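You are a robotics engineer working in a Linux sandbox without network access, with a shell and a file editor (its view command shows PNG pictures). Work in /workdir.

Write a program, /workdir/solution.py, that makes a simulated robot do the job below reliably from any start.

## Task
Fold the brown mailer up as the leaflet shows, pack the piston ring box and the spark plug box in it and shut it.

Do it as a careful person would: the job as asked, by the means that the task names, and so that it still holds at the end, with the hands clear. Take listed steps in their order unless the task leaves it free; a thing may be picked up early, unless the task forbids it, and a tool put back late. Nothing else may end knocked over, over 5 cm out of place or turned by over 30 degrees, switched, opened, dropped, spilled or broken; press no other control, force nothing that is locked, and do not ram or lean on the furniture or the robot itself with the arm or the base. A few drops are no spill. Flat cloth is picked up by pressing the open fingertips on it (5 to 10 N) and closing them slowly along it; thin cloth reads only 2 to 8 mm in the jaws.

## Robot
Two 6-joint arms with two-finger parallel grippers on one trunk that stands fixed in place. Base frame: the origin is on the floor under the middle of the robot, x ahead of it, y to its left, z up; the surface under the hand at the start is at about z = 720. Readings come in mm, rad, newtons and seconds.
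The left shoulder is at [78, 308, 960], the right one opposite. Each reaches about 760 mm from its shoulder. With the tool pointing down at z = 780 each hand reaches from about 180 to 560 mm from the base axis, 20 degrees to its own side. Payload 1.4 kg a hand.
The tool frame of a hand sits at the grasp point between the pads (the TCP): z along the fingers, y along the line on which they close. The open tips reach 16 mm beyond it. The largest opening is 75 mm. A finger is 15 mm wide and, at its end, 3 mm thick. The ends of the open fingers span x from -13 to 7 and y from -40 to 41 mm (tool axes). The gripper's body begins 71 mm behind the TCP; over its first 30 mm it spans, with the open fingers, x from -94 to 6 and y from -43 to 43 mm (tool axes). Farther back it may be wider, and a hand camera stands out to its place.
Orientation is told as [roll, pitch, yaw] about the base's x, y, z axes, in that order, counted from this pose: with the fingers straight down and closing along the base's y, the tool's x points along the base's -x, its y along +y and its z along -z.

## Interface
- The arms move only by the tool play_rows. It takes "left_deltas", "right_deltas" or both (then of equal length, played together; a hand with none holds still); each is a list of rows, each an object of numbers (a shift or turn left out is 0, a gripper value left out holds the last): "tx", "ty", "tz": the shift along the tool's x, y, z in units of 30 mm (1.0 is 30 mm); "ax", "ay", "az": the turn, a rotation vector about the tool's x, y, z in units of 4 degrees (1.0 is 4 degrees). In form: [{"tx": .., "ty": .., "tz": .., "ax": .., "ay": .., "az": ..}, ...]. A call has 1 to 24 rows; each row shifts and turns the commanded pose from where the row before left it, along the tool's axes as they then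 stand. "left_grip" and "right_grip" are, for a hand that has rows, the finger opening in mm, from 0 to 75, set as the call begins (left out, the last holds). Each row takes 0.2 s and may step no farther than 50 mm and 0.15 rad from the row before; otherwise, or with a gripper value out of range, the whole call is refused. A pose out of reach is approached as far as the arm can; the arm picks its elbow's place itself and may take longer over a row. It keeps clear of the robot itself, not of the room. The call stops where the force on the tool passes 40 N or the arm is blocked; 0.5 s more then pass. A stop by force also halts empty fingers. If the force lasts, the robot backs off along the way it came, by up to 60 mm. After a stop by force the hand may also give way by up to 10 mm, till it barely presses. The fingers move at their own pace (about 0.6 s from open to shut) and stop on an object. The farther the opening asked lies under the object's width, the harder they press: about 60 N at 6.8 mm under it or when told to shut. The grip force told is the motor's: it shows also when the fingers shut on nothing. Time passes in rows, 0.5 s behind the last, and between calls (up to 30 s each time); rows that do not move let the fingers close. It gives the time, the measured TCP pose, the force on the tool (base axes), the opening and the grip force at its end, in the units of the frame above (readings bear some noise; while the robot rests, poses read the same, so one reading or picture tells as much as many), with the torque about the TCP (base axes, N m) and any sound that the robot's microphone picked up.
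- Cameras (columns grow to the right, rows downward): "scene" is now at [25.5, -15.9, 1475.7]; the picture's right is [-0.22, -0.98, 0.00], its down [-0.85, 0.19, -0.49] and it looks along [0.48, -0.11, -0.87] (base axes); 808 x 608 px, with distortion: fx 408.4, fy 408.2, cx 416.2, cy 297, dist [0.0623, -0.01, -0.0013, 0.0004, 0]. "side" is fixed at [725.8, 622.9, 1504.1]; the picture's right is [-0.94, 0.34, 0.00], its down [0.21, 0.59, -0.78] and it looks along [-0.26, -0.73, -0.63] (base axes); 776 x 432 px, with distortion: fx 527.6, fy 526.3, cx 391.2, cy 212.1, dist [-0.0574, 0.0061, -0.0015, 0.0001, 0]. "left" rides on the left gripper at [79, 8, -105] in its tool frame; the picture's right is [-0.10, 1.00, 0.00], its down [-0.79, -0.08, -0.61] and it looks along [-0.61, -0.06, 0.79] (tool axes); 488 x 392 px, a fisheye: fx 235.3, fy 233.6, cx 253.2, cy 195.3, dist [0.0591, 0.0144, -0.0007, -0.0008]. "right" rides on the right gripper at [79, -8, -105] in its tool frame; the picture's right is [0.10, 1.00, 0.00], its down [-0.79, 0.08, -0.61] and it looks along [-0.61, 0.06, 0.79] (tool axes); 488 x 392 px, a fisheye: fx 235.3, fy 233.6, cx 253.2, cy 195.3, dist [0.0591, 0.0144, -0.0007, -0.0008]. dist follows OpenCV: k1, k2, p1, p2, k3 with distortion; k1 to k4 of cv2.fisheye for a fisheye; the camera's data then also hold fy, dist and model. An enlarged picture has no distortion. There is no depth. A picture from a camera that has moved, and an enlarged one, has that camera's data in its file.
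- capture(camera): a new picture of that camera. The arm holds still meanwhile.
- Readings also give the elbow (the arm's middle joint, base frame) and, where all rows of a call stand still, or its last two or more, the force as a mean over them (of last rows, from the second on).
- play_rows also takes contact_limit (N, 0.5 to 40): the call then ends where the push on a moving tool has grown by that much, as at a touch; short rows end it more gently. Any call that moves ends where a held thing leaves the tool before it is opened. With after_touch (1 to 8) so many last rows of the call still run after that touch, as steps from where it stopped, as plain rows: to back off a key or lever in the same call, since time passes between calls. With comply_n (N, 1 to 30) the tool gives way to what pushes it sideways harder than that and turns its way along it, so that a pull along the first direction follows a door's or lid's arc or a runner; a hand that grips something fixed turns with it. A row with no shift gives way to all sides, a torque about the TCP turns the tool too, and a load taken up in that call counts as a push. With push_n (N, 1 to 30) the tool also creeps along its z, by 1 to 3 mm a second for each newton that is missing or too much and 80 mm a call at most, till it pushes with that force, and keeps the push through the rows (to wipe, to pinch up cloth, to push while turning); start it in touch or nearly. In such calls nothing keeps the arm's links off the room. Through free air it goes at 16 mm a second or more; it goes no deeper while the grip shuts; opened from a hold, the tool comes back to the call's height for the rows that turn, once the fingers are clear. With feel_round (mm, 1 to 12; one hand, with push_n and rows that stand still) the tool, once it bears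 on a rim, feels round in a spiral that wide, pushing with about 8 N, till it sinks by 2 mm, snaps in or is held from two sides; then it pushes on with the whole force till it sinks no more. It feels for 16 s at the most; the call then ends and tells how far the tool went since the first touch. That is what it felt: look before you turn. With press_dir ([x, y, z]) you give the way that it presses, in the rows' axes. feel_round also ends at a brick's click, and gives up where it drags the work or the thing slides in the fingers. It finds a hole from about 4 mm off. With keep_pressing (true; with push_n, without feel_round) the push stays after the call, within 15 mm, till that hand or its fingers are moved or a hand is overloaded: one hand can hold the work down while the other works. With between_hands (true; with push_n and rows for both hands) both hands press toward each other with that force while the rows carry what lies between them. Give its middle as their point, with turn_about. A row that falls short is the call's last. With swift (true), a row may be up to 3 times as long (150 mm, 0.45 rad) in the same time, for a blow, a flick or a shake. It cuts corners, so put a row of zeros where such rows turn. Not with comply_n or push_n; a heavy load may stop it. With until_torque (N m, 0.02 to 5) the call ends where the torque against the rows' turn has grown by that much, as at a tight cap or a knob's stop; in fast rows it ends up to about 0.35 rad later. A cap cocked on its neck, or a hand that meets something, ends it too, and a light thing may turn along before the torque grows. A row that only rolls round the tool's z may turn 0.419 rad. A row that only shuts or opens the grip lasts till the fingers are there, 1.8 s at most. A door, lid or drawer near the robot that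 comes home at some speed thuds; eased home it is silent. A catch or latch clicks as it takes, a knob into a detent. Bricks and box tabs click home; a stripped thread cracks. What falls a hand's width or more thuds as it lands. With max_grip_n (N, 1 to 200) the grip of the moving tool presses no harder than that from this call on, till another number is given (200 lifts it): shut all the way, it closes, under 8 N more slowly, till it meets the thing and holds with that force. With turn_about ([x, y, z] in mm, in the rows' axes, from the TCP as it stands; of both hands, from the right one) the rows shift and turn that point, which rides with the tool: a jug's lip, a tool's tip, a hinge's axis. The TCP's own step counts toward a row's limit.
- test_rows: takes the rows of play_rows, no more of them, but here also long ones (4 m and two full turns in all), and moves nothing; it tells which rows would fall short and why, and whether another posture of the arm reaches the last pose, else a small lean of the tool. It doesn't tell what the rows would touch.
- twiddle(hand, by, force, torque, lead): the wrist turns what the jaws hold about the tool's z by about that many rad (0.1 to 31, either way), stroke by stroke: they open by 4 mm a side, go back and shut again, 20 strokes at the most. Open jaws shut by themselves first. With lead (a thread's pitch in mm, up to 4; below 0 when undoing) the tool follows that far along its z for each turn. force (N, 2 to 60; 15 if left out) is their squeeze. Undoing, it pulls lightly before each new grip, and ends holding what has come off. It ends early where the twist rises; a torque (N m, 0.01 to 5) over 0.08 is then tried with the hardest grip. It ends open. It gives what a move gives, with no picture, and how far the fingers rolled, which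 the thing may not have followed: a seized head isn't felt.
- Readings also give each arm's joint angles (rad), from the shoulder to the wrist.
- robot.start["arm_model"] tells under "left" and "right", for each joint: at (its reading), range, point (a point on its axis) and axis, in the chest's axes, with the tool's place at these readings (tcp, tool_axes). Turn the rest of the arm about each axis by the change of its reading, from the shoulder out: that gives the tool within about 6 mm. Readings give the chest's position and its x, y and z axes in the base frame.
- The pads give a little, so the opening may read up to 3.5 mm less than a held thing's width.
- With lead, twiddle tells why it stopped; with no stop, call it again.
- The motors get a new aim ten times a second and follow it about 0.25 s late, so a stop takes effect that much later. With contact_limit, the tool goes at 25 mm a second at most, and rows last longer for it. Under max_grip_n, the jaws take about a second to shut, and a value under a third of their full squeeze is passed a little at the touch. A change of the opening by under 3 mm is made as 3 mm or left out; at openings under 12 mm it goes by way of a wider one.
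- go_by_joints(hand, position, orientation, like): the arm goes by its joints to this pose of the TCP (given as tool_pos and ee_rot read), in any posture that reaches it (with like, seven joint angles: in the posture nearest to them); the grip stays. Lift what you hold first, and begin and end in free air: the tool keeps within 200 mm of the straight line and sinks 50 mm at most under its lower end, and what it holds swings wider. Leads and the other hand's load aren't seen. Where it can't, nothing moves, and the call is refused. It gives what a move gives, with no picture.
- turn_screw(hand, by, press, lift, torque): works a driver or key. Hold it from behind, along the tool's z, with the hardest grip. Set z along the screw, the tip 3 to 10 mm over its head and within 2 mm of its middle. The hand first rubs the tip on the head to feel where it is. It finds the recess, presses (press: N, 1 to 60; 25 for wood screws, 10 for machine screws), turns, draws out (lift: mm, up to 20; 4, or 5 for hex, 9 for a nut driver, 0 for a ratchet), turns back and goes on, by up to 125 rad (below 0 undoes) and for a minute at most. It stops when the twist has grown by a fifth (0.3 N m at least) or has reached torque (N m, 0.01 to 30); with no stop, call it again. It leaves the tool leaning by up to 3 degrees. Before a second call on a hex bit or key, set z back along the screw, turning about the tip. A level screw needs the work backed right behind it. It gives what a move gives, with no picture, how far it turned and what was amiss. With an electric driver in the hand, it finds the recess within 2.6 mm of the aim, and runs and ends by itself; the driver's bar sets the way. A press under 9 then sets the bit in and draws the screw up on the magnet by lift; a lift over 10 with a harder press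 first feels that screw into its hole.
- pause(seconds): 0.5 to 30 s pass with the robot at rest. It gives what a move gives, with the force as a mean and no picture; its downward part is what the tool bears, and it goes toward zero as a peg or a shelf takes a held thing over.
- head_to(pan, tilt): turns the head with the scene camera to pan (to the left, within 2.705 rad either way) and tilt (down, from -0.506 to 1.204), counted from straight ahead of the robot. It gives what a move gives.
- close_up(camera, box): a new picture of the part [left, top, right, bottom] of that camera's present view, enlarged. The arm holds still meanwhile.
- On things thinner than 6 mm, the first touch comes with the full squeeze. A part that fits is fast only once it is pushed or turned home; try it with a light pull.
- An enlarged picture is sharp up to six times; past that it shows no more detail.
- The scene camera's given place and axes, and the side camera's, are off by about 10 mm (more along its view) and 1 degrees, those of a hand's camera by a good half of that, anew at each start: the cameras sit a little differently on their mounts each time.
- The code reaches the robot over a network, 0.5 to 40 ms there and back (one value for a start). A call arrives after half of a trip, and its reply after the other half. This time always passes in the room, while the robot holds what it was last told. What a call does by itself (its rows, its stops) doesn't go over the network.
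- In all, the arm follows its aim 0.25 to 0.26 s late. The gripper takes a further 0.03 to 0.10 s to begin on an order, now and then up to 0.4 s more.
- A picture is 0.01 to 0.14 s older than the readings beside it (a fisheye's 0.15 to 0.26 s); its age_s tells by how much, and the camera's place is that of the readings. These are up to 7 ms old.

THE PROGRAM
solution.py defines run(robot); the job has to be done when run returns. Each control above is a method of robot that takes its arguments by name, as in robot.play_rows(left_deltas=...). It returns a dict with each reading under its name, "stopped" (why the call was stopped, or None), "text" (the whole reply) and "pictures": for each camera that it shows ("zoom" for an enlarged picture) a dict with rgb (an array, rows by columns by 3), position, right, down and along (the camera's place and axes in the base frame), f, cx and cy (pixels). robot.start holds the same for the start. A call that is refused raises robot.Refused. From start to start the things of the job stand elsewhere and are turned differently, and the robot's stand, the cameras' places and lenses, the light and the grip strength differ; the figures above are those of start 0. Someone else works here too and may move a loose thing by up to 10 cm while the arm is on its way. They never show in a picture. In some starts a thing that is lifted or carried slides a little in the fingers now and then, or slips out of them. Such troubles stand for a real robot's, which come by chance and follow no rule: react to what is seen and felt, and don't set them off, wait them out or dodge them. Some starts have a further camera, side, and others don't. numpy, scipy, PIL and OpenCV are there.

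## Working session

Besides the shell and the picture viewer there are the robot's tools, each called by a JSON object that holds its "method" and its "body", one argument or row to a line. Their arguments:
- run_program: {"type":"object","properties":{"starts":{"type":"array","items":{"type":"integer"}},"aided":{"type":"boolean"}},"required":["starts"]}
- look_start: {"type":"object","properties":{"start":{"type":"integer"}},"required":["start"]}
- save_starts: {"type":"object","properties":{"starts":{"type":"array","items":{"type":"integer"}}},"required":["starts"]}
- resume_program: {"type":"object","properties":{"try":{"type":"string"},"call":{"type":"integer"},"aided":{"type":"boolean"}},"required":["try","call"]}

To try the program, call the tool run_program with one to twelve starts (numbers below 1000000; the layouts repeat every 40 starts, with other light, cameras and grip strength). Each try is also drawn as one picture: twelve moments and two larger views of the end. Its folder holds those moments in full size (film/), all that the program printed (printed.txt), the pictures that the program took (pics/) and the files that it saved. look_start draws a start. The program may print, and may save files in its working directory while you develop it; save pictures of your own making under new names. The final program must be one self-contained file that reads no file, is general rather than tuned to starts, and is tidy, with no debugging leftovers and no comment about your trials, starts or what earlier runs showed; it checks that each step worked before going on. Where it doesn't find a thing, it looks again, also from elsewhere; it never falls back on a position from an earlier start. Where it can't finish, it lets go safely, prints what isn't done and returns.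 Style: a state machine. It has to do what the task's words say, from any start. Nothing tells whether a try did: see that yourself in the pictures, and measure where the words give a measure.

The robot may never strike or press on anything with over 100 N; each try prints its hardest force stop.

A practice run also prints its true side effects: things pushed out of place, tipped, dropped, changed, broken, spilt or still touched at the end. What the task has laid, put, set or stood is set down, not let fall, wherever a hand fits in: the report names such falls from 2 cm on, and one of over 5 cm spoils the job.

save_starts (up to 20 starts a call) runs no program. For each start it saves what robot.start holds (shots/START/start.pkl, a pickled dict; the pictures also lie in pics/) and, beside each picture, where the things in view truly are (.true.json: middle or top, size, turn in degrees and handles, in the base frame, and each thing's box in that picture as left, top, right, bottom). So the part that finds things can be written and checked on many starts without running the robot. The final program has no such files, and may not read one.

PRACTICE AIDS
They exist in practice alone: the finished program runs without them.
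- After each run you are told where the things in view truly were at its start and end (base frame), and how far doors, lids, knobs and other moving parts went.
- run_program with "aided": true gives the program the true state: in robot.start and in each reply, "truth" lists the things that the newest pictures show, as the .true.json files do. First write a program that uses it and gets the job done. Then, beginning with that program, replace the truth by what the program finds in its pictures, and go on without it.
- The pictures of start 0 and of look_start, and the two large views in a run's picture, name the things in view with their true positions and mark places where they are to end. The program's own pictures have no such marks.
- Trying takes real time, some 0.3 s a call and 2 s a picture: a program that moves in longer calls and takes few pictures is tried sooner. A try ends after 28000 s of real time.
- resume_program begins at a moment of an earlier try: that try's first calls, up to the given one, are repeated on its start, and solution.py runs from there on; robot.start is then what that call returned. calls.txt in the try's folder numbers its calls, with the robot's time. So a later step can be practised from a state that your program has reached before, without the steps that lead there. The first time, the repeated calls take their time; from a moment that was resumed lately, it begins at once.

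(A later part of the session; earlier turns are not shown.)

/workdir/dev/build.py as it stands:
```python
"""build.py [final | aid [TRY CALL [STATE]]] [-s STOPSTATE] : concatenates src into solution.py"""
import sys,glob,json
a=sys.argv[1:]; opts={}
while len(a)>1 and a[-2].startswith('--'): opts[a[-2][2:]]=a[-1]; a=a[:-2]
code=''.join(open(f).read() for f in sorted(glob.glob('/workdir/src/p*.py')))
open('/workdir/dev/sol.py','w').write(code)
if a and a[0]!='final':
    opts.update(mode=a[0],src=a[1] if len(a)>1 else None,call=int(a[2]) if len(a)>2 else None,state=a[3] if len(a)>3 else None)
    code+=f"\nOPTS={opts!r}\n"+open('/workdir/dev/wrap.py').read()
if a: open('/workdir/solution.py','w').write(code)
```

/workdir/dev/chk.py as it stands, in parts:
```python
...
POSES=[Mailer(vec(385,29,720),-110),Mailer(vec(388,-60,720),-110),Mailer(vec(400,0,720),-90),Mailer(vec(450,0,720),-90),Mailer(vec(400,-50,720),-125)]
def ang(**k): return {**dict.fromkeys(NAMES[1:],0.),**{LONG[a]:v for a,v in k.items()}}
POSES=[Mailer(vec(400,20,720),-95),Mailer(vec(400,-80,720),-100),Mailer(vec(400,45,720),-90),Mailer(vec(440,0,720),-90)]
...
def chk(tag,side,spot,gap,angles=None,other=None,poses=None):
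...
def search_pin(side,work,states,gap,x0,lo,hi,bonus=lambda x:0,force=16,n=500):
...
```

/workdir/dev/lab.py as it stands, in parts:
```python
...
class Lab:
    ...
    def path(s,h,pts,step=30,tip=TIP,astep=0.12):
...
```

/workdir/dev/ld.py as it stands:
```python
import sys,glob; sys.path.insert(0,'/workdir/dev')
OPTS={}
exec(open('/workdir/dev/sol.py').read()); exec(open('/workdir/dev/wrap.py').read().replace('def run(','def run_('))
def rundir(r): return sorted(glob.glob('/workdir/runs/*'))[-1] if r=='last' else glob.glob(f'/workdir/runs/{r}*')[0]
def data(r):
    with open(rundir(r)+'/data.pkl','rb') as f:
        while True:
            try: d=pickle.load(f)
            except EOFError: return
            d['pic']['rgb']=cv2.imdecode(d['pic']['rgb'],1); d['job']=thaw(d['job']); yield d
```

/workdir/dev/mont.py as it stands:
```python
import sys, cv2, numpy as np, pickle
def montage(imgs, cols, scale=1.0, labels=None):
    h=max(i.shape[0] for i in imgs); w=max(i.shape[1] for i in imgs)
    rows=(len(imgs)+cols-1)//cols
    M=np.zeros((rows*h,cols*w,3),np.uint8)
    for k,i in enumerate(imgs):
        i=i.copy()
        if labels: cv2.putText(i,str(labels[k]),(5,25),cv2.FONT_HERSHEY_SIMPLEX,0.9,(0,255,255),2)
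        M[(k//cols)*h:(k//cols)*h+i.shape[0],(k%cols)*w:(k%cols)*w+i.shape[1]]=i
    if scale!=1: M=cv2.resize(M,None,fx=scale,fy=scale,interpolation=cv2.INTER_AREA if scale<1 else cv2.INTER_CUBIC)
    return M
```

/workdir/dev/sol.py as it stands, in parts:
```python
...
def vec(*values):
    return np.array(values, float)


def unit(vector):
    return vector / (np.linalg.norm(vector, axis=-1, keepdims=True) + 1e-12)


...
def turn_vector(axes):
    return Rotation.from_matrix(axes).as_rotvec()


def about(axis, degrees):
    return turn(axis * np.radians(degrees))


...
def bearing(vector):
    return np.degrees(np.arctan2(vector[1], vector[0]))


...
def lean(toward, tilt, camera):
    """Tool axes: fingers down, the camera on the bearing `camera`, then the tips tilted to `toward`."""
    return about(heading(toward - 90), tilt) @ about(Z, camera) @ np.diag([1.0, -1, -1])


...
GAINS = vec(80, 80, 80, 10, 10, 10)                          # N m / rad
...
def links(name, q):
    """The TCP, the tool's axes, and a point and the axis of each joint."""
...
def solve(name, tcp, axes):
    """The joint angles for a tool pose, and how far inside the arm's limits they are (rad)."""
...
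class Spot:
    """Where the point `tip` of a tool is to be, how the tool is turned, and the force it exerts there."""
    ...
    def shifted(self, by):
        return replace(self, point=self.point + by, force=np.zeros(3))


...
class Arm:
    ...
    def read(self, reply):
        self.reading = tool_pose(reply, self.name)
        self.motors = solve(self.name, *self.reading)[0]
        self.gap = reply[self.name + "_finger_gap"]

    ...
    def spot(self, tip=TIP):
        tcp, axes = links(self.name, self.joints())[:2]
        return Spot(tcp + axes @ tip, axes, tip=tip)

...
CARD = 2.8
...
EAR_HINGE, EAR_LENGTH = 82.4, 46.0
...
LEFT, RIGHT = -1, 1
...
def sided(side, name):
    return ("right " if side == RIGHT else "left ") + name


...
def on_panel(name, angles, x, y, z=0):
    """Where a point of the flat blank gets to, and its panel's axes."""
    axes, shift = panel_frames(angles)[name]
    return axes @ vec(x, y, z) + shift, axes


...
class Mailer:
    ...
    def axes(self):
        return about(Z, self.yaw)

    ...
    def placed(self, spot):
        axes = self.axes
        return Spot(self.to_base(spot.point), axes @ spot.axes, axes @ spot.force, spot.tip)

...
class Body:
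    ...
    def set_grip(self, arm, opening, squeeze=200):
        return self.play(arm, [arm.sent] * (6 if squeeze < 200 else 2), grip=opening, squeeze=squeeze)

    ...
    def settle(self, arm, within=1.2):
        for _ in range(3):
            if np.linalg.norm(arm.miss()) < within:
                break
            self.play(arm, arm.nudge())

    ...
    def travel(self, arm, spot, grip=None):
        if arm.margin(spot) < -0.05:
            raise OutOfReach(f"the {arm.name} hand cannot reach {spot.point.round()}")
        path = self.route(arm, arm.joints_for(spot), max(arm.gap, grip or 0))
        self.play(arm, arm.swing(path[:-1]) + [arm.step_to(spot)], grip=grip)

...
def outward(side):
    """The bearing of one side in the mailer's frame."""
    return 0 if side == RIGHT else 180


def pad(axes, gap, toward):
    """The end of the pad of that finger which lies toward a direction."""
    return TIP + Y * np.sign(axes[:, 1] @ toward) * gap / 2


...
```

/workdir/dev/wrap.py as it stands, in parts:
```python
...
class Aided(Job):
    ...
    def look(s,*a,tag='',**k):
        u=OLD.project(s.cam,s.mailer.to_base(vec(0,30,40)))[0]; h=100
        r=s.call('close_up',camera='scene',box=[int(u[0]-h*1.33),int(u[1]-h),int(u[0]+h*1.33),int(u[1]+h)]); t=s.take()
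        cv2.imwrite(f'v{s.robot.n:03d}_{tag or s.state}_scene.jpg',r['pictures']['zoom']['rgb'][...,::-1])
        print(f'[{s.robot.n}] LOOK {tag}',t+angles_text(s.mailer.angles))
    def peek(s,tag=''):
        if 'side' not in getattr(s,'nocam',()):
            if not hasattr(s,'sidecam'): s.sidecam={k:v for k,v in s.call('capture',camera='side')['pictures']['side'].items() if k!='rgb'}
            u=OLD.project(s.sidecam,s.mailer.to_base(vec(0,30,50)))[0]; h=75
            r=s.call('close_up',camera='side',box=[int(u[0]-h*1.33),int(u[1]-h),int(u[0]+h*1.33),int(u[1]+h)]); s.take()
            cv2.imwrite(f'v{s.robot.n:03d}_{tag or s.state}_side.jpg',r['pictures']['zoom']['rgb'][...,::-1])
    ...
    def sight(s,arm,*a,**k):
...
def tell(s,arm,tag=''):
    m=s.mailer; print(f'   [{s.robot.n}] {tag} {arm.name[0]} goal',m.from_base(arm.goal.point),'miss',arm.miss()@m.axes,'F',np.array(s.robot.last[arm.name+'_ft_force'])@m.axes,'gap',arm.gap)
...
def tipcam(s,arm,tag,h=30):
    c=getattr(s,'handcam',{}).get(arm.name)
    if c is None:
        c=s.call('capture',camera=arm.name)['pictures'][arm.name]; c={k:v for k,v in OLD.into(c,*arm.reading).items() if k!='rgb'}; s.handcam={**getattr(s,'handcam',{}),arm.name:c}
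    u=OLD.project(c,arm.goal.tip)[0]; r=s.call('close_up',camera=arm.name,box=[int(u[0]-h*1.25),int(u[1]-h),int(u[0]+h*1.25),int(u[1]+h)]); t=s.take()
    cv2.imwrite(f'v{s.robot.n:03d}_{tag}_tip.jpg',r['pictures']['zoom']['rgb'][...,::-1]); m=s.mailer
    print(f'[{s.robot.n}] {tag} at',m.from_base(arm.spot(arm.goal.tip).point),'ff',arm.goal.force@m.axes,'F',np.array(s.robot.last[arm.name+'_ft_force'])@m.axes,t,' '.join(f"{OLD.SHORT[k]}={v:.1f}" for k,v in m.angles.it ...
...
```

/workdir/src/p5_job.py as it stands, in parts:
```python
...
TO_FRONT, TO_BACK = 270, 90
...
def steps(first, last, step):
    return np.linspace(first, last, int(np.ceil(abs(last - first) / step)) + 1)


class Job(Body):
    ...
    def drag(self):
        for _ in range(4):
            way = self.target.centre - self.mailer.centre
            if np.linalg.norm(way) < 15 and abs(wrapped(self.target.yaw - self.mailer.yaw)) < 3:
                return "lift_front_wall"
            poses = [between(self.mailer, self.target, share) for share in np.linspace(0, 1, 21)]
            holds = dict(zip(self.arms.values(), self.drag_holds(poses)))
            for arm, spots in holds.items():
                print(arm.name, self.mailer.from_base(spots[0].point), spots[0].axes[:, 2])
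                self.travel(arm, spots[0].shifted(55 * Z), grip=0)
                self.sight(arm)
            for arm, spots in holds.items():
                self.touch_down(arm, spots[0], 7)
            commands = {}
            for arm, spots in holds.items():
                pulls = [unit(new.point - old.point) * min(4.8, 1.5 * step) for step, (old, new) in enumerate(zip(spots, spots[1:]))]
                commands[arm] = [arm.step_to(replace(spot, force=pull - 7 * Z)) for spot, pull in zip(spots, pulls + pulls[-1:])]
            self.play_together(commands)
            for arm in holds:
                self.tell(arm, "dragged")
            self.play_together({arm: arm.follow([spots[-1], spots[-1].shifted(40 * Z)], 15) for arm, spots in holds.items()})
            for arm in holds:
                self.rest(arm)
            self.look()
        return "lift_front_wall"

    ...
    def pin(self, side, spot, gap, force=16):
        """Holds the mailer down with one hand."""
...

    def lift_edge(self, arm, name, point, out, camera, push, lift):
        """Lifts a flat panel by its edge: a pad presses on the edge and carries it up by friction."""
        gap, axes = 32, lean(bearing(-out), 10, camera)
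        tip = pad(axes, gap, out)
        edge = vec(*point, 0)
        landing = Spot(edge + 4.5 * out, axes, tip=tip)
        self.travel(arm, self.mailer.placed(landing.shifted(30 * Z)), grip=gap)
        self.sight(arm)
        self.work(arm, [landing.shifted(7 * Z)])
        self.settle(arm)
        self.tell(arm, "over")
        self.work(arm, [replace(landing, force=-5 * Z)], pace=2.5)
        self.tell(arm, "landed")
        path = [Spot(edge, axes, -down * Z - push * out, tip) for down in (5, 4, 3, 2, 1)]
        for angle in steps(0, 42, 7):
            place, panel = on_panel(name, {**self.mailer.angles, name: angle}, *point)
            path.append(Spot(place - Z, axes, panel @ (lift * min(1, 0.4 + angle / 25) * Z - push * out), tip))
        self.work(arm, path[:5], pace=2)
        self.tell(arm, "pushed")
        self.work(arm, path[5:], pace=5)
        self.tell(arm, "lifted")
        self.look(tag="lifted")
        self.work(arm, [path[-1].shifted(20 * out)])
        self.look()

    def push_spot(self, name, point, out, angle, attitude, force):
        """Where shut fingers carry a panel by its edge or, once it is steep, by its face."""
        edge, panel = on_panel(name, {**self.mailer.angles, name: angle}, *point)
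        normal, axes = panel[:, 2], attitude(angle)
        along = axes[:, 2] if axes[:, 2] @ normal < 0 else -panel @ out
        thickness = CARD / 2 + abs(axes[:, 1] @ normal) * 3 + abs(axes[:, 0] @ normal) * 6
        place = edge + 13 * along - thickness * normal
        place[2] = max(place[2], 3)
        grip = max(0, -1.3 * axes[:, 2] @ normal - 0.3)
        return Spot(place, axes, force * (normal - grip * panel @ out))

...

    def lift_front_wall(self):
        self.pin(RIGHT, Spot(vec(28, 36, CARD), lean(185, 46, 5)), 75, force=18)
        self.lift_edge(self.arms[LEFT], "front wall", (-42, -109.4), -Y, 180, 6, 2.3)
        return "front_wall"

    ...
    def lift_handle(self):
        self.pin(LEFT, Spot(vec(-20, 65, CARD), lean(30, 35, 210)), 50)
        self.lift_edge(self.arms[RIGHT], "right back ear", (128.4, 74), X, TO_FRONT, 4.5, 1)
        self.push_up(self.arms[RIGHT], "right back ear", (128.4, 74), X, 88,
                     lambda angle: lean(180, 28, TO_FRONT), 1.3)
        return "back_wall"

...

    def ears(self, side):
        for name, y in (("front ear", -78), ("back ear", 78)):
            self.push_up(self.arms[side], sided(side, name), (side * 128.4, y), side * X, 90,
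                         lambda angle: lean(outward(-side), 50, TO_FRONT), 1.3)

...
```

```bash
cd /workdir/dev; cat > /tmp/t.py <<'EOF'
import sys; sys.path.insert(0,'/workdir/dev')
from chk import *
m=Mailer(vec(398,22,720),-97)
def dev(side,spot):
    name='left' if side<0 else 'right'; s=m.placed(spot); q,mg=solve(name,s.tcp,s.axes); P,A=links(name,q)[2:]
    load=np.cross(A,(s.point-P)/1000)@s.force; qc=q+load*(1/GAINS); t,R=links(name,qc)[:2]
    print(spot.force,'load',load,'dq',np.degrees(qc-q),'dist',round(np.linalg.norm(t-s.tcp)),'ang',round(np.degrees(np.linalg.norm(turn_vector(R@s.axes.T)))))
for f in ((0,0,-30),(0,0,-26),(0,-3,-26),(0,-6,-26)): dev(RIGHT,Spot(vec(-5,45,3),lean(185,46,5),vec(*f)))
ax=lean(90,8,180)
for p in (9,11,13): dev(LEFT,Spot(vec(-30,-109,0),ax,p*Y,pad(ax,50,-Y)))
EOF
python3 /tmp/t.py; tail -3 ../runs/039_start5/log.txt; tail -3 ../runs/039_start5/calls.txt | cut -c1-300
```

```text
[  0.   0. -30.] load [ 0.  14.2  8.   2.7  2.2 -0. ] dq [ 0.  10.2  5.7 15.3 12.8 -0. ] dist 189 ang 34
[  0.   0. -26.] load [ 0.  12.3  6.9  2.3  1.9 -0. ] dq [ 0.   8.8  5.  13.3 11.1 -0. ] dist 165 ang 29
[  0.  -3. -26.] load [ 1.1 12.9  7.9  2.9  1.5  0.1] dq [ 0.8  9.2  5.7 16.3  8.8  0.8] dist 181 ang 33
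[  0.  -6. -26.] load [ 2.2 13.4  8.9  3.4  1.1  0.3] dq [ 1.6  9.6  6.3 19.4  6.5  1.5] dist 197 ang 37
[0. 9. 0.] load [-1.8 -1.6 -2.9 -1.7  1.1 -0.4] dq [-1.3 -1.1 -2.1 -9.6  6.3 -2.2] dist 67 ang 14
[ 0. 11.  0.] load [-2.3 -1.9 -3.5 -2.   1.3 -0.5] dq [ -1.6  -1.4  -2.5 -11.7   7.7  -2.7] dist 82 ang 17
[ 0. 13.  0.] load [-2.7 -2.3 -4.2 -2.4  1.6 -0.6] dq [ -1.9  -1.6  -3.  -13.8   9.1  -3.2] dist 97 ang 20
[117] r n2 goal [-5.  45.   9.8] ff [0. 0. 0.] miss [-0.2 -0.   1.1] rot [ 0.1  0.  -0.1] F [ 1.8 -1.3  0.9] g 74.8 | lead [ 0.4  1.  -0.8 -0.7  0.5  1. ] lack [ 0.1 -0.2  0.2 -0.1  0.1  0.1]
[118] r n10 goal [-5.  45.   2.8] ff [  0.   0. -26.] miss [-2.3 -1.3  2.5] rot [0.5 0.7 0.2] F [-0.6  0.1 26.6] g 74.8 | lead [ 0.4  1.  -0.8 -0.7  0.5  1. ] lack [ 0.2 -0.5  0.9 -1.3 -0.3  0.2]
[119] r n2 goal [-5.  45.   2.8] ff [  0.  -6. -26.] miss [  7.9  -9.9 -12.9] rot [-1.8 -2.6 -0.4] F [ 1.9 -2.3  4.7] g 74.8 | lead [ 0.4  1.  -0.8 -0.7  0.5  1. ] lack [0.3 0.7 0.5 1.6 1.2 0.2]
117 199.9 s play_rows
118 202.4 s play_rows
119 203.8 s play_rows
```

```bash
cd /workdir/dev; cat > /tmp/t.py <<'EOF'
import sys; sys.path.insert(0,'/workdir/dev')
from chk import *
def hold(end,side,beta,alpha,psi,d=26,r=30):
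    wall='back wall' if end>0 else 'front wall'; ear=sided(side,wall[:-4]+'ear'); A={**ang(),wall:beta,ear:alpha}
    p,E=on_panel(ear,A,side*(82.4+d),end*(50.5+r)); c,s=np.cos(np.radians(psi)),np.sin(np.radians(psi))
    z=E@vec(-side*c,-end*s,0); x=E@vec(end*side*s,-c,0)
    return Spot(p,np.c_[x,np.cross(z,x),z],6*unit(np.cross(end*X,p-end*50.5*Y))),A
if __name__=='__main__':
  for end,side,P in ((1,LEFT,38),(1,RIGHT,38),(-1,LEFT,55),(-1,RIGHT,55)):
    print(end,side)
    for b in (0,20,40,60,80,107):
        a=np.interp(b,[0,45,95],[32,32,6]); psi=P*min(1,b/(90 if end>0 else 70))
        sp,A=hold(end,side,b,a,psi); chk(f'b{b} a{a:.0f} p{psi:.0f}',side,sp,3,A,poses=POSES[:3])
EOF
python3 /tmp/t.py; cp /tmp/t.py /tmp/hold.py
```

```text
1 -1
b0 a32 p0       0.26(r) t 198 |  0.09(r) t 173 |  0.42(r) t 209 || lbe:-6 lo:28 B:34 z 24
b20 a32 p8      0.43(r) t 213 |  0.25(r) t 192 |  0.47(5) t 193 || lbe:-6 lo:30 B:34 z 39
b40 a32 p17     0.54(5) t 196 |  0.47(r) t 211 |  0.54(5) t 175 || lbe:-6 lw:24 lo:33 z 45
b60 a24 p25     0.54(5) t 202 |  0.55(5) t 216 |  0.54(5) t 180 || lbe:-6 lw:7 B:31 z 30
b80 a14 p34     0.59(5) t 209 |  0.60(5) t 215 |  0.59(5) t 194 || lw:-11 lbe:-6 B:30 z 27
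b107 a6 p38     0.65(5) t 164 |  0.72(5) t 171 |  0.66(5) t 144 || lw:-8 lbe:-6 B:29 z 27
1 1
b0 a32 p0       0.45(5) t 192 |  0.43(5) t 171 |  0.44(5) t 211 || rbe:-6 ro:28 B:34 z 24
b20 a32 p8      0.49(5) t 174 |  0.47(5) t 153 |  0.49(5) t 194 || rbe:-6 ro:30 B:34 z 39
b40 a32 p17     0.59(5) t 157 |  0.54(5) t 135 |  0.58(5) t 177 || rbe:-6 rw:24 ro:33 z 45
b60 a24 p25     0.59(5) t 161 |  0.54(5) t 138 |  0.58(5) t 182 || rbe:-6 rw:7 B:31 z 30
b80 a14 p34     0.65(5) t 176 |  0.59(5) t 152 |  0.63(5) t 193 || rw:-11 rbe:-6 B:30 z 27
b107 a6 p38     0.64(3) t 113 |  0.53(3) t 103 |  0.77(3) t 133 || rw:-8 rbe:-6 B:29 z 27
-1 -1
b0 a32 p0       0.43(5) t  87 |  0.47(5) t 111 |  0.43(5) t  67 || lfe:-6 li:18 lt:18 z 24
b20 a32 p16     0.51(5) t  88 |  0.58(5) t 109 |  0.51(5) t  70 || lfe:-6 li:22 lt:25 z 24
b40 a32 p31     0.69(5) t 102 |  0.77(r) t 120 |  0.70(5) t  87 || lfe:-6 li:30 lo:32 z 34
b60 a24 p47     0.81(r) t 125 |  0.78(6) t 140 |  0.70(r) t 113 || lfe:-6 F:31 lo:33 z 42
b80 a14 p55     0.73(6) t 170 |  0.52(6) t 182 |  0.71(6) t 160 || lfe:-6 F:29 lo:34 z 48
b107 a6 p55     0.58(6) t 216 |  0.40(6) t 217 |  0.56(6) t 200 || lfe:-6 li:21 lo:29 z 32
-1 1
b0 a32 p0       0.54(5) t  53 |  0.44(5) t  32 |  0.52(5) t  72 || rfe:-6 ri:18 rt:18 z 24
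b20 a32 p16     0.59(r) t  56 |  0.54(5) t  38 |  0.65(5) t  73 || rfe:-6 ri:22 rt:25 z 24
b40 a32 p31     0.59(r) t  76 |  0.53(r) t  60 |  0.71(r) t  90 || rfe:-6 ri:30 ro:32 z 34
b60 a24 p47     0.58(6) t 105 |  0.50(r) t  92 |  0.63(6) t 116 || rfe:-6 F:31 ro:33 z 42
b80 a14 p55     0.32(6) t 147 |  0.61(6) t 136 |  0.37(6) t 162 || rfe:-6 F:29 ro:34 z 48
b107 a6 p55     0.22(6) t 180 |  0.48(6) t 163 |  0.26(6) t 199 || rfe:-6 ri:21 ro:29 z 32
```

```bash
cd /workdir/dev; cat > /tmp/t.py <<'EOF'
import sys; sys.path.insert(0,'/workdir/dev'); sys.path.insert(0,'/tmp')
from hold import *
def lift(end,side):
    ax=lean(outward(-side),10,270); return (Spot(vec(side*128.4,end*75,0),ax,-side*4.5*X,pad(ax,40,side*X)),40)
W=[lift(1,RIGHT)]+[(hold(1,RIGHT,b,a,p)[0],30) for b,a,p in ((0,30,0),(60,24,25),(107,6,38))]
for x0 in ((-30,-10,60,35,240),(0,0,90,30,270)):
    search_pin(LEFT,W,[ang(B=107),ang(B=60)],0,x0,(-70,-30,-90,0,150),(30,35,200,48,390),bonus=lambda x:-x[3]/8+x[1]/6+x[0]/15,n=400)
W=[lift(-1,LEFT)]+[(hold(-1,LEFT,b,a,p)[0],30) for b,a,p in ((0,30,0),(60,24,47),(107,6,55))]
for x0 in ((26,-8,130,21,265),(30,0,180,30,330)):
    search_pin(RIGHT,W,[ang(B=90,F=107),ang(B=90)],0,x0,(-30,-30,0,0,150),(70,35,270,48,390),bonus=lambda x:-x[3]/8-x[0]/15,n=400)
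EOF
time python3 /tmp/t.py
```

```text
  x,y,toward,tilt,cam [-22.  30.  74.  40. 156.] (np.float64(38.5048388411675), 15, 51, np.float64(0.71))
  x,y,toward,tilt,cam [ 20.  31.  52.  47. 157.] (np.float64(40.55416906815157), 14, 41, np.float64(0.71))
  x,y,toward,tilt,cam [ 21.  -6.  86.  22. 270.] (np.float64(-1.555474621992896), 1, 17, np.float64(0.66))
  x,y,toward,tilt,cam [  8.   6.  95.  29. 280.] (np.float64(-0.7301964951111253), 1, 14, np.float64(0.74))
real	0m15.434s
user	0m15.241s
sys	0m0.064s
```

```bash
cd /workdir/dev; cat > /tmp/t.py <<'EOF'
import sys; sys.path.insert(0,'/workdir/dev'); sys.path.insert(0,'/tmp')
from hold import *
def lift(end,side):
    ax=lean(outward(-side),10,270); return (Spot(vec(side*128.4,end*75,0),ax,-side*4.5*X,pad(ax,40,side*X)),40)
def work(end,side): return [lift(end,side)]+[(hold(end,side,b,a,p)[0],30) for b,a,p in (((0,30,0),(60,24,25),(107,6,38)) if end>0 else ((0,30,0),(60,24,47),(107,6,55)))]
print('F first, L works')
for x0 in ((26,10,180,35,340),(30,10,180,35,270)):
    search_pin(RIGHT,work(-1,LEFT),[ang(F=107)],0,x0,(-30,-30,0,0,150),(70,40,270,48,390),bonus=lambda x:-x[3]/8-x[0]/15-x[1]/10,n=400)
print('B second, R works')
for x0 in ((-46,-13,-4,38,176),(-30,-10,30,40,200),(-30,-10,20,45,250)):
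    search_pin(LEFT,work(1,RIGHT),[ang(F=90,B=107),ang(F=90)],0,x0,(-70,-35,-90,0,150),(30,35,200,50,390),bonus=lambda x:-x[3]/8+x[1]/6+x[0]/15,n=500)
print('F second, L works')
for x0 in ((46,0,180,45,360),(40,-10,160,40,330)):
    search_pin(RIGHT,work(-1,LEFT),[ang(B=90,F=107),ang(B=90)],0,x0,(-30,-30,0,0,150),(70,35,270,50,390),bonus=lambda x:-x[3]/8-x[0]/15,n=500)
EOF
time python3 /tmp/t.py
```

```text
F first, L works
  x,y,toward,tilt,cam [  9.  -9. 172.  10. 260.] (np.float64(38.98949160699254), 15, 60, np.float64(0.4))
  x,y,toward,tilt,cam [-26.  -8. 170.  20. 272.] (np.float64(40.01169695316026), 14, 40, np.float64(0.44))
B second, R works
  x,y,toward,tilt,cam [-46. -11.  11.  34. 172.] (np.float64(-2.5098816564157307), 2, 99, np.float64(0.8))
  x,y,toward,tilt,cam [-11. -10. 102.  11. 185.] (np.float64(-10.348490094874045), -2, -7, np.float64(0.23))
  x,y,toward,tilt,cam [-28.   3. 121.  16. 179.] (np.float64(-11.98377623590521), -3, -7, np.float64(0.21))
F second, L works
  x,y,toward,tilt,cam [ 57.   1. 179.  41. 360.] (np.float64(13.202950108358202), 7, 99, np.float64(0.76))
  x,y,toward,tilt,cam [ 43.  26. 134.  21. 375.] (np.float64(21.74923431515841), 9, 47, np.float64(0.85))
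real	0m30.068s
user	0m29.777s
sys	0m0.066s
```

```bash
cd /workdir; grep -h "=" runs/023_start23/printed.txt runs/022_start23/printed.txt runs/021_start23/printed.txt | sed 's/.*|//' | cut -c1-110 | uniq | head -70
```

```text
[32] SIGHT  r tip [223.5  35.4  16.2] inl 333 / 412 rt=8 ri=-2 box [0. 0. 1.] -120.0 0
[34] LOOK under rt=7 ri=-1 box [0. 0. 1.] -120.0 0
[36] LOOK up ro=6 rt=44 ri=14 box [0. 0. 1.] -120.0 0
[38] LOOK in ro=15 rt=57 ri=12 box [0. 0. 1.] -120.0 0
[40] LOOK in ro=7 rt=106 ri=11 box [0. 0. 1.] -120.0 0
[42] LOOK push105 ro=9 rt=123 ri=9 box [0. 0. 1.] -120.0 0
[44] LOOK rel105 ro=1 rt=105 ri=6 box [0. 0. 1.] -120.0 0
[46] LOOK push86 rt=64 box [0. 0. 1.] -120.0 0
[48] LOOK rel86 rt=64 box [0. 0. 1.] -120.0 0
[50] LOOK push70 rt=64 box [0. 0. 1.] -120.0 0
[52] LOOK rel70 rt=64 box [0. 0. 1.] -120.0 0
[54] LOOK push55 rt=64 box [0. 0. 1.] -120.0 0
[56] LOOK rel55 rt=64 box [0. 0. 1.] -120.0 0
[58] LOOK wait rt=64 box [0.9 0.5 1. ] -120.0 0
[60] LOOK push rt=64 box [0.9 0.5 1. ] -120.0 0
[63] LOOK rel rt=64 box [0.4 1.4 1. ] -120.0 0
[32] SIGHT  r tip [223.5   8.5  14.3] inl 216 / 291 rt=8 ri=-2 box [0. 0. 1.] -120.0 0
[34] LOOK under rt=6 ri=-2 box [0. 0. 1.] -120.0 0
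[36] LOOK in rt=8 ri=-1 box [-28.4   3.2   2. ] -125.0 0
[38] LOOK push115 rt=11 ri=2 box [-46.9   5.2   1. ] -130.0 0
[40] LOOK rel115 rt=16 ri=5 box [-46.9   5.2   1. ] -130.0 0
[42] LOOK push86 rt=15 ri=5 box [-72.   12.7   1. ] -134.0 0
[44] LOOK rel86 ro=5 rt=16 ri=4 box [-72.   12.7   1. ] -134.0 0
[46] LOOK push70 rt=12 ri=2 box [-91.9  15.1   1. ] -141.0 0
[48] LOOK rel70 rt=10 ri=1 box [-91.9  15.1   1. ] -141.0 0
[50] LOOK push55 rt=10 ri=1 box [-91.9  15.1   1. ] -141.0 0
[52] LOOK rel55 rt=10 ri=1 box [-91.   15.6   1. ] -141.0 0
[54] LOOK push35 rt=10 ri=1 box [-91.   15.6   1. ] -141.0 0
[56] LOOK rel35 rt=10 ri=1 box [-91.   15.6   1. ] -141.0 0
```

```bash
cd /workdir; python3 - <<'EOF'
s=open('src/p5_job.py').read()
a=s.index('    def lift_edge(')
b=s.index('    def push_spot(')
s=s[:a]+'''    def lift_edge(self, arm, name, point, out, angle, lift):
        """Lifts a flat panel by its edge: a pad presses on the edge and carries it up by friction."""
        gap, push, axes = 40, 4.2, lean(bearing(-out), 10, TO_FRONT)
        tip = pad(axes, gap, out)
        edge = vec(*point, 0)
        landing = Spot(edge + 4.5 * out, axes, tip=tip)
        self.travel(arm, self.mailer.placed(landing.shifted(30 * Z)), grip=gap)
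        self.sight(arm)
        self.work(arm, [landing.shifted(7 * Z)])
        self.settle(arm)
        self.work(arm, [replace(landing, force=-4 * Z)], pace=2.5)
        self.work(arm, [Spot(edge, axes, -down * Z - push * out, tip) for down in (4, 3, 2, 1)], pace=2)
        path = []
        for share in steps(0, angle, 6):
            place, panel = on_panel(name, {**self.mailer.angles, name: share}, *point)
            path.append(Spot(place - Z, axes, panel @ (lift * min(1, share / 15) * Z - push * out), tip))
        self.work(arm, path, pace=5)
        self.tell(arm, "lifted")
        self.look(tag="lifted")
        self.work(arm, [path[-1].shifted(0 * Z), path[-1].shifted(18 * out)])
        self.look()

'''+s[b:]
a=s.index('    def lift_front_wall(')
b=s.index('    def ears(')
s=s[:a]+'''    def ear_hold(self, wall, side, wall_angle, ear_angle, swivel, depth=26.0):
        """The hand astride an ear, its fingers turned by `swivel` toward the wall's foot."""
        end = 1 if wall == "back wall" else -1
        ear = sided(side, wall.replace("wall", "ear"))
        place, axes = on_panel(ear, {wall: wall_angle, ear: ear_angle}, side * (EAR_HINGE + depth), end * 79)
        swivelled = axes @ about(Z, end * side * swivel)
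        return Spot(place, np.c_[-swivelled[:, 1], side * swivelled[:, 2], -side * swivelled[:, 0]] * (1, -1, 1))

    def raise_wall(self, wall, side, swivel):
        """An ear, lifted a little, is the handle by which its wall is bent up."""
        arm, end = self.arms[side], 1 if wall == "back wall" else -1
        ear = sided(side, wall.replace("wall", "ear"))
        self.lift_edge(arm, ear, (side * 128.4, end * 75), side * X, 42, 0.8)
        gap = 30
        hold = self.ear_hold(wall, side, 0, 30, 0)
        lower = pad(hold.axes, gap, -Z)
        under = [Spot(vec(side * x, end * 79, z), hold.axes, tip=lower) for x, z in ((150, 22), (136, 4.5), (112, 4.5))]
        self.travel(arm, self.mailer.placed(under[0]), grip=gap)
        self.sight(arm)
        self.work(arm, under[1:2])
        self.settle(arm)
        self.tipcam(arm, "before")
        self.work(arm, under[2:] + [hold], pace=6)
        self.settle(arm, 2)
        self.tipcam(arm, "astride", h=50)
        self.set_grip(arm, 0, squeeze=25)
        self.tipcam(arm, "pinched", h=50)
        path = [replace(self.ear_hold(wall, side, angle, np.interp(angle, [45, 95], [30, 5]), swivel * min(1, angle / 85)),
                        force=-2 * Z) for angle in steps(0, 108, 6)]
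        for part in (path[:7], path[7:13], path[13:]):
            self.work(arm, part, pace=8)
            self.tell(arm, "steered")
            self.look(tag="steered")
        self.settle(arm, 2)
        self.tell(arm, "settled")
        self.look(tag="settled")
        self.peek()
        self.work(arm, [path[-4].shifted(0 * Z)])
        self.set_grip(arm, 22)
        self.work(arm, [path[-4].shifted(-35 * path[-4].axes[:, 2])])
        self.look()

    def back_wall(self):
        self.pin(LEFT, Spot(vec(-10, 25, CARD), lean(70, 40, 160)), 0)
        self.raise_wall("back wall", RIGHT, 38)
        return "front_wall"

    def front_wall(self):
        self.pin(RIGHT, Spot(vec(43, 24, CARD), lean(134, 21, 15)), 0)
        self.raise_wall("front wall", LEFT, 55)
        return "left_ears"

'''+s[b:]
s=s.replace('"lift_front_wall"','"back_wall"')
open('src/p5_job.py','w').write(s)
EOF
python3 dev/build.py aid 029 113 back_wall --stop front_wall; cat > /tmp/t2.py <<'EOF'
import sys; sys.path.insert(0,'/workdir/dev'); sys.path.insert(0,'/tmp')
from hold import *
for end,wall in ((1,'back wall'),(-1,'front wall')):
  for side in (-1,1):
    a=hold(end,side,50,20,30)[0]; b=Job.ear_hold(None,wall,side,50,20,30); print(abs(a.axes-b.axes).max(),np.linalg.det(b.axes),a.point-b.point)
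EOF
python3 /tmp/t2.py
```

```text
1.4396926207859084 -1.0000000000000002 [0.  1.  1.1]
1.4396926207859084 -1.0000000000000002 [0.  1.  1.1]
1.4396926207859084 -1.0000000000000002 [ 0.  -1.   1.1]
1.4396926207859084 -1.0000000000000002 [ 0.  -1.   1.1]
```

```bash
cd /workdir; sed -i 's/ -side \* swivelled\[:, 0\]\] \* (1, -1, 1))/ -side * swivelled[:, 0]])/' src/p5_job.py; python3 dev/build.py aid 029 113 back_wall --stop front_wall; python3 /tmp/t2.py
```

```text
1.1102230246251565e-16 1.0000000000000002 [0.  1.  1.1]
1.1102230246251565e-16 1.0000000000000002 [0.  1.  1.1]
1.1102230246251565e-16 1.0000000000000002 [ 0.  -1.   1.1]
1.1102230246251565e-16 1.0000000000000002 [ 0.  -1.   1.1]
```

{"method": "resume_program", "body": {
  "try": "029_start5",
  "call": 113,
  "aided": true
}}

```text
start 5: the program crashed; ended at 219 s after 20 calls; force stops 0; side effects: spares mailer is still touched; wheel ramp is still touched; picture: runs/040_start5/film.png
truly, at the start (base frame, mm): brown mailer middle [341.0, -71.0, 721.0], turned -121.0 degrees; piston ring box middle [530.0, 145.0, 728.0], turned -90.0 degrees; brown mailer inside top [344.0, -73.0, 723.0], turned -121.0 degrees; spark plug box middle [362.0, 154.0, 730.0], turned 167.0 degrees; brown mailer right back ear middle [353.0, -201.0, 721.0], turned to 0.0 degrees (shut 90.0, open 0.0); brown mailer right lid wing middle [426.0, -236.0, 721.0], turned to 0.0 degrees (shut 90.0, open 0.0); brown mailer back wall middle [409.0, -113.0, 721.0], turned to -0.0 degrees (shut 90.0, open 0.0); brown mailer lid middle [476.0, -154.0, 721.0], turned to -0.0 degrees (shut 90.0, open 0.0); brown mailer right outer wall middle [280.0, -170.0, 721.0], turned to -0.0 degrees (shut 90.0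, open 0.0); brown mailer right wall top middle [263.0, -198.0, 721.0], turned to -0.0 degrees (shut 90.0, open 0.0); brown mailer right inner wall middle [247.0, -225.0, 721.0], turned to -0.0 degrees (shut 90.0, open 0.0); brown mailer tuck flap middle [540.0, -193.0, 721.0], turned to -0.0 degrees (shut 90.0, open 0.0); lapping stick middle [350.0, -370.0, 729.0], turned -127.0 degrees; brown mailer left inner wall middle [435.0, 83.0, 721.0], turned to -0.0 degrees (shut 90.0, open 0.0); brown mailer left lid wing middle [526.0, -72.0, 721.0], turned to 0.0 degrees (shut 90.0, open 0.0); brown mailer left back ear middle [462.0, -23.0, 721.0], turned to 0.0 degrees (shut 90.0, open 0.0)
truly, at the end (base frame, mm): brown mailer middle [399.0, 21.0, 722.0], turned -97.0 degrees; piston ring box middle [600.0, 366.0, 728.0], turned 7.0 degrees; brown mailer inside top [403.0, 21.0, 723.0], turned -97.0 degrees; spark plug box middle [595.0, 208.0, 730.0], turned 167.0 degrees; brown mailer back wall middle [479.0, 12.0, 722.0], turned to 0.0 degrees (shut 90.0, open 0.0); brown mailer right back ear middle [465.0, -91.0, 727.0], turned to 14.8 degrees (shut 90.0, open 0.0); brown mailer front wall middle [320.0, 31.0, 722.0], turned to 0.0 degrees (shut 90.0, open 0.0); brown mailer right lid wing middle [545.0, -92.0, 722.0], turned to 0.0 degrees (shut 90.0, open 0.0); brown mailer left outer wall middle [412.0, 136.0, 722.0], turned to 0.0 degrees (shut 90.0, open 0.0); brown mailer left back ear middle [489.0, 116.0, 722.0], turned to 0.0 degrees (shut 90.0, open 0.0); brown mailer right wall top middle [382.0, -126.0, 722.0], turned to -0.0 degrees (shut 90.0, open 0.0); brown mailer right outer wall middle [386.0, -93.0, 722.0], turned to 0.0 degrees (shut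 90.0, open 0.0); brown mailer right inner wall middle [378.0, -158.0, 722.0], turned to 0.0 degrees (shut 90.0, open 0.0); brown mailer left front ear middle [333.0, 134.0, 722.0], turned to 0.0 degrees (shut 90.0, open 0.0); brown mailer left wall top middle [416.0, 169.0, 722.0], turned to -0.1 degrees (shut 90.0, open 0.0); brown mailer lid middle [556.0, 3.0, 722.0], turned to -0.0 degrees (shut 90.0, open 0.0)
truly, parts that move: brown mailer right back ear turns from 90 (shut) to 0 (open) degrees: 0 at the start, 0 to 39.7 on the way, 14.8 at the end; brown mailer right lid wing turns from 90 (shut) to 0 (open) degrees: 0 at the start, 0 to 0 on the way, 0 at the end; brown mailer back wall turns from 90 (shut) to 0 (open) degrees: -0 at the start, -0 to -0 on the way, 0 at the end; brown mailer lid turns from 90 (shut) to 0 (open) degrees: -0 at the start, -0 to -0 on the way, -0 at the end; brown mailer right outer wall turns from 90 (shut) to 0 (open) degrees: -0 at the start, -0 to -0 on the way, 0 at the end; brown mailer right wall top turns from 90 (shut) to 0 (open) degrees: -0 at the start, -0 to -0 on the way, -0 at the end; brown mailer right inner wall turns from 90 (shut) to 0 (open) degrees: -0 at the start, -0 to -0 on the way, 0 at the end; brown mailer tuck flap turns from 90 (shut) to 0 (open) degrees: -0 at the start, -0 to -0 on the way, -0 at the end
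== [113] back_wall
[116] SIGHT l corr [  2.6  -2.5 -11. ] inl 199 / 225
   [118] pin l goal [-10.   25.    2.8] miss [-1.3 -0.4 -1.4] F [-2.  -4.2 19.7] gap 0.0
[120] SIGHT r corr [-2.6  3.6  6.5] inl 235 / 238
   [126] lifted r goal [116.6  75.   31.2] miss [-0.   2.1  4.3] F [ 3.3 -1.9  0.2] gap 40.3
[127] LOOK lifted box 398,22,0 -97 t0 | rbe=40
[129] LOOK  box 398,22,0 -97 t0 | rbe=15
[131] SIGHT r corr [ 1.2 -1.   2.4] inl 220 / 243
   [133] STOP stopped in row 1 (right hand): the arm was blocked (hand on something outside); the commanded pose is now the measured one
Traceback (most recent call last):
  File "solution.py", line 999, in run
    try: job.run()
         ~~~~~~~^^
  File "solution.py", line 582, in run
    self.state = self.step()
                 ~~~~~~~~~^^
  File "solution.py", line 997, in logged
    print(f'== [{tap.n}]',s.state); return step(s)
                                           ~~~~^^^
  File "solution.py", line 585, in step
    return getattr(self, self.state)()
           ~~~~~~~~~~~~~~~~~~~~~~~~~^^
  File "solution.py", line 856, in back_wall
    self.raise_wall("back wall", RIGHT, 38)
    ~~~~~~~~~~~~~~~^^^^^^^^^^^^^^^^^^^^^^^^
  File "solution.py", line 832, in raise_wall
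    self.settle(arm)
    ~~~~~~~~~~~^^^^^
  File "solution.py", line 488, in settle
    self.play(arm, arm.nudge())
    ~~~~~~~~~^^^^^^^^^^^^^^^^^^
  File "solution.py", line 466, in play
    return self.play_together({arm: commands}, **options)
           ~~~~~~~~~~~~~~~~~~^^^^^^^^^^^^^^^^^^^^^^^^^^^^
  File "solution.py", line 461, in play_together
    raise Setback(reply["stopped"] or "a row fell short")
<run_path>.Setback: stopped in row 1 (right hand): the arm was blocked (hand on something outside); the commanded pose is now the measured one
```

```bash
cd /workdir; tail -5 runs/040_start5/log.txt | cut -c1-200; ls runs/040_start5/film; python3 - <<'EOF'
import cv2,glob
f=sorted(glob.glob('/workdir/runs/040_start5/film/*'))
im=cv2.imread('/workdir/runs/040_start5/film.png'); print(im.shape)
h=im.shape[0]; cv2.imwrite('/workdir/view/a.png',im[int(h*0.55):])
EOF
```

```text
[126] r n8 goal [116.6  75.   31.2] ff [-3.7  0.  -2.2] miss [-0.   2.1  4.3] rot [ 0.8  0.3 -0.3] F [ 3.3 -1.9  0.2] g 40.3 | lead [ 0.4 -1.  -0.8  0.7  0.5  1. ] lack [-0.1 -1.1  0.9 -0.7  0.2  0.2]
[128] r n4 goal [134.6  75.   31.2] ff [0. 0. 0.] miss [-0.7 -0.6  3.8] rot [ 0.3  0.1 -0.1] F [-1.1  2.4 -0.3] g 40.0 | lead [-0.4 -1.   0.8 -0.7 -0.5 -1. ] lack [ 0.1 -0.8  0.5 -0.   0.1  0.2]
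[130] r n13 goal [150.  79.  22.] ff [0. 0. 0.] miss [  3.   -7.7 -26.1] rot [-1.7 -3.7 -1. ] F [ 2.5 -5.9 10. ] g 29.3 | lead [-0.4  1.  -0.8 -0.7 -0.5 -1. ] lack [ 0.5  1.9  1.3 -2.1  3.7  1.1]
[132] r n2 goal [136.   79.    4.5] ff [0. 0. 0.] miss [ -2.4 -25.8 -44.5] rot [-5.1 -5.6  0. ] F [ 8.3 -6.6 16.7] g 28.8 | lead [ 0.4  1.  -0.8 -0.7  0.5  1. ] lack [1.9 3.8 1.5 0.3 5.1 0.4]
[133] r n1 goal [136.   79.    4.5] ff [0. 0. 0.] miss [  1.8 -29.7 -51.3] rot [-7.4 -7.8 -1.2] F [ 0.5 -0.3 -0.2] g 30.0 | lead [1.6 3.9 0.8 0.7 1.9 1.4] lack [1.8 3.8 2.  1.7 7.1 1.1]
00_191s.png
01_191s.png
02_202s.png
03_202s.png
04_202s.png
05_202s.png
06_213s.png
07_213s.png
08_213s.png
09_213s.png
10_219s.png
11_219s.png
(1000, 1280, 3)
```

View /workdir/view/a.png

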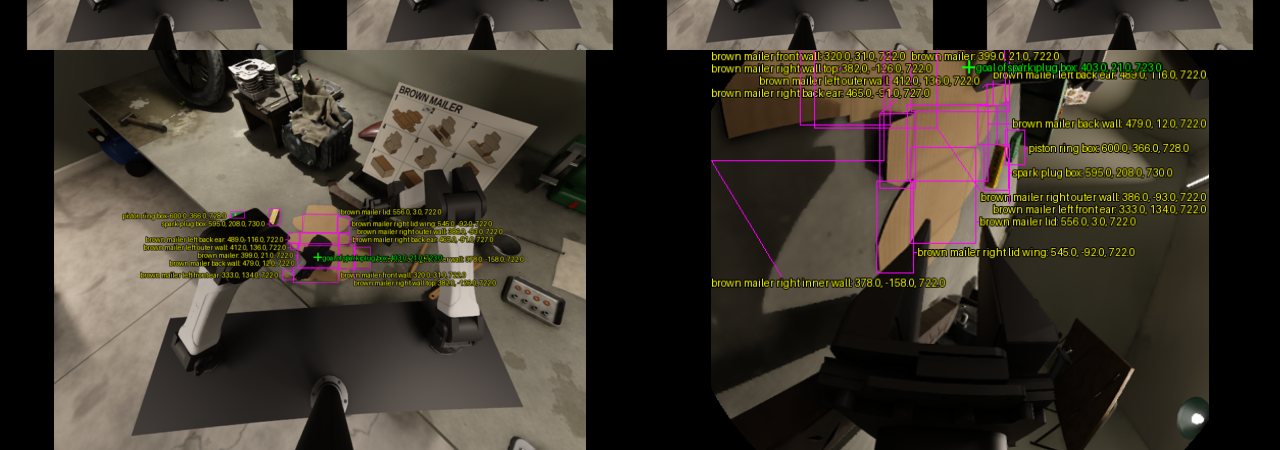

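```bash
cd /workdir; cat dev/tops.py; python3 dev/tops.py 5 12 26 3 2 19
```

```text
import sys,pickle,json; sys.path.insert(0,'/workdir/dev')
from base import *
from mont import montage
def top(cam,x0=150,x1=950,y0=-550,y1=550,res=2.,z=720):
    xs=np.arange(x1,x0,-res); ys=np.arange(y1,y0,-res); P=np.stack([*np.meshgrid(xs,ys,indexing='ij'),np.full((len(xs),len(ys)),z)],-1)
    u=project(cam,P.reshape(-1,3)).reshape(len(xs),len(ys),2).astype(np.float32)
    im=cv2.remap(cam['rgb'][...,::-1],u[...,0],u[...,1],cv2.INTER_LINEAR); im=(255*(im/255.)**.6).astype(np.uint8)
    for x in range(200,x1,100):
        for y in range(-500,y1,100): cv2.circle(im,(int((y1-y)/res),int((x1-x)/res)),2 if (x,y)!=(400,0) else 4,(0,255,255),-1)
    return im
if __name__=='__main__':
    S=[int(a) for a in sys.argv[1:]]
    cv2.imwrite('/workdir/view/a.png',montage([top(pickle.load(open(f'/workdir/shots/{s}/start.pkl','rb'))['pictures']['scene'],res=2.1) for s in S],3,1,[str(s) for s in S]))
```

View /workdir/view/a.png

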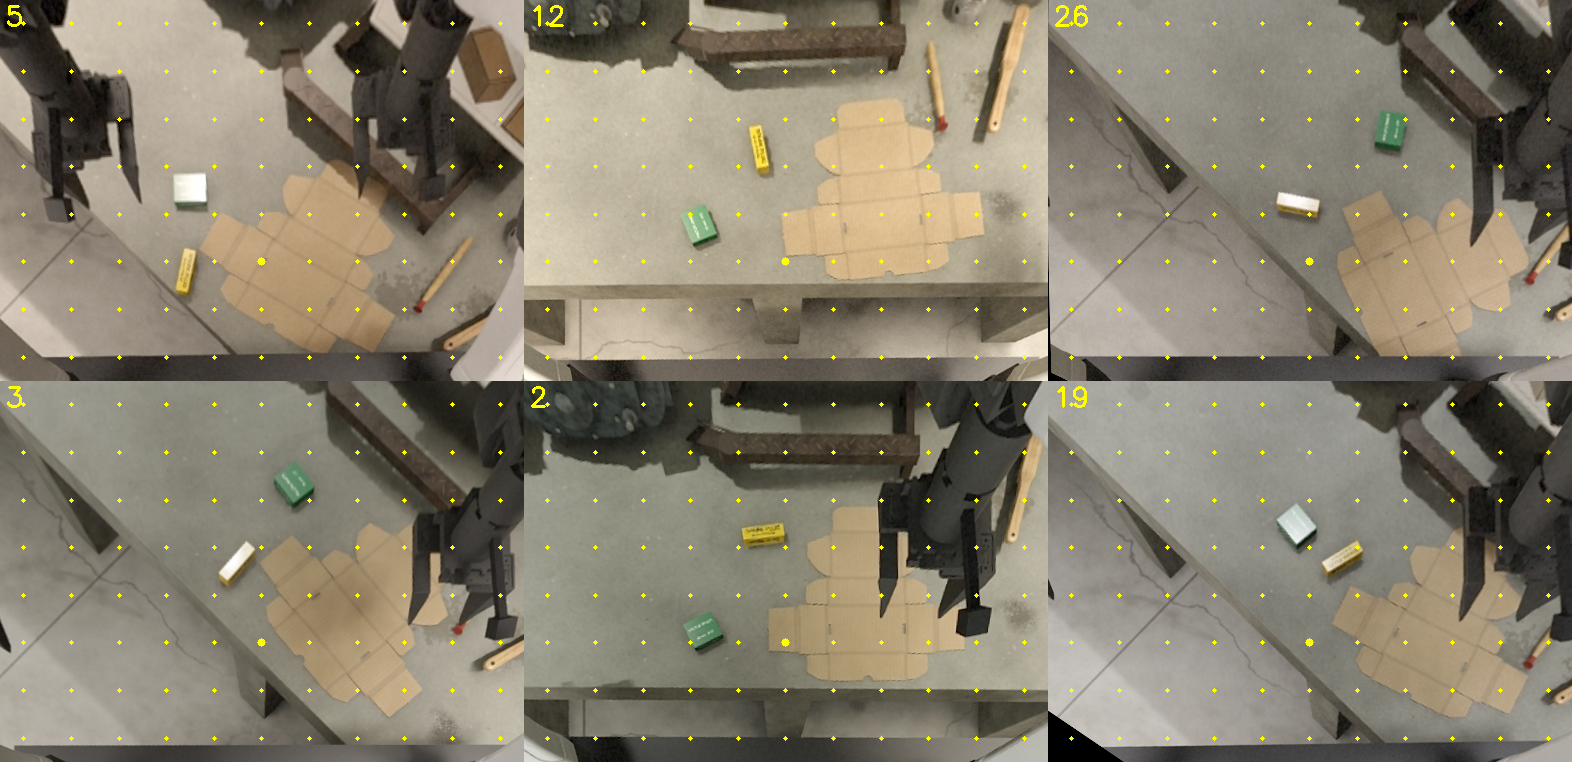

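```bash
cd /workdir/dev; sed -i 's/^POSES=\[Mailer(vec(400,20,720),-95).*/POSES=[Mailer(vec(400,20,720),-90),Mailer(vec(400,-80,720),-90),Mailer(vec(400,45,720),-90),Mailer(vec(440,0,720),-90)]/' chk.py; cat > /tmp/t.py <<'EOF'
import sys; sys.path.insert(0,'/workdir/dev'); sys.path.insert(0,'/tmp')
from hold import *
def lift(end,side):
    ax=lean(outward(-side),10,270); return (Spot(vec(side*128.4,end*75,0),ax,-side*4.5*X,pad(ax,40,side*X)),40)
def work(end,side): return [lift(end,side)]+[(hold(end,side,b,a,p)[0],30) for b,a,p in (((0,30,0),(60,24,25),(107,6,38)) if end>0 else ((0,30,0),(60,24,47),(107,6,55)))]
for end in (1,-1):
  for s,g in work(end,LEFT): chk('w',LEFT,replace(s,force=0*Z),g)
print('B first, L works')
for x0 in ((10,25,110,40,380),(0,15,100,30,270)):
    search_pin(RIGHT,work(1,LEFT),[ang(B=107),ang(B=60)],0,x0,(-50,-30,0,0,150),(70,35,270,48,390),bonus=lambda x:-x[3]/4-x[0]/15+x[1]/10,n=400)
print('F second, L works')
for x0 in ((43,26,134,21,375),(20,10,160,25,370)):
    search_pin(RIGHT,work(-1,LEFT),[ang(B=90,F=107),ang(B=90)],0,x0,(-30,-30,0,0,150),(70,35,270,50,390),bonus=lambda x:-x[3]/8-x[0]/10-x[1]/10,n=500)
EOF
time python3 /tmp/t.py
```

```text
w               0.37(r) t 209 |  0.13(r) t 181 |  0.41(r) t 209 |  0.08(r) t 185 || lbe:7 B:15 lo:21 z 76
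w               0.45(r) t 207 |  0.51(r) t 204 |  0.41(r) t 205 |  0.21(r) t 190 || lbe:-2 lo:23 lt:28 z 20
w               0.59(5) t 219 |  0.69(5) t 208 |  0.57(5) t 219 |  0.60(5) t 228 || lbe:26 lo:30 lt:36 z 29
w               0.72(5) t 156 |  0.86(3) t 148 |  0.68(5) t 160 |  0.74(5) t 186 || lo:26 lt:35 lbe:36 z 27
w               0.98(3) t  59 |  0.99(r) t  59 |  0.94(3) t  59 |  1.02(r) t  99 || lfe:7 F:15 lo:16 z 76
w               0.49(5) t  56 |  0.60(5) t  56 |  0.49(5) t  56 |  0.50(5) t  95 || lfe:-2 li:4 lt:6 z 20
w               0.69(3) t  89 |  0.54(6) t  89 |  0.70(3) t  89 |  0.84(6) t 128 || lfe:26 li:27 lo:31 z 42
w               0.51(6) t 172 |  0.17(6) t 172 |  0.59(6) t 172 |  0.46(6) t 211 || li:17 lo:25 lt:28 z 32
B first, L works
  x,y,toward,tilt,cam [ 10.  27. 111.  37. 381.] (np.float64(32.61920977290753), 15, 40, np.float64(0.7))
  x,y,toward,tilt,cam [ 41.   9.  90.  46. 213.] (np.float64(25.155453646649832), 13, 39, np.float64(0.38))
F second, L works
  x,y,toward,tilt,cam [ 39.  32. 118.  21. 369.] (np.float64(14.28384940436068), 8, 26, np.float64(0.77))
  x,y,toward,tilt,cam [ 14.  22. 143.  23. 376.] (np.float64(18.663712012229134), 8, 26, np.float64(0.8))
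real	0m17.867s
user	0m17.667s
sys	0m0.099s
```

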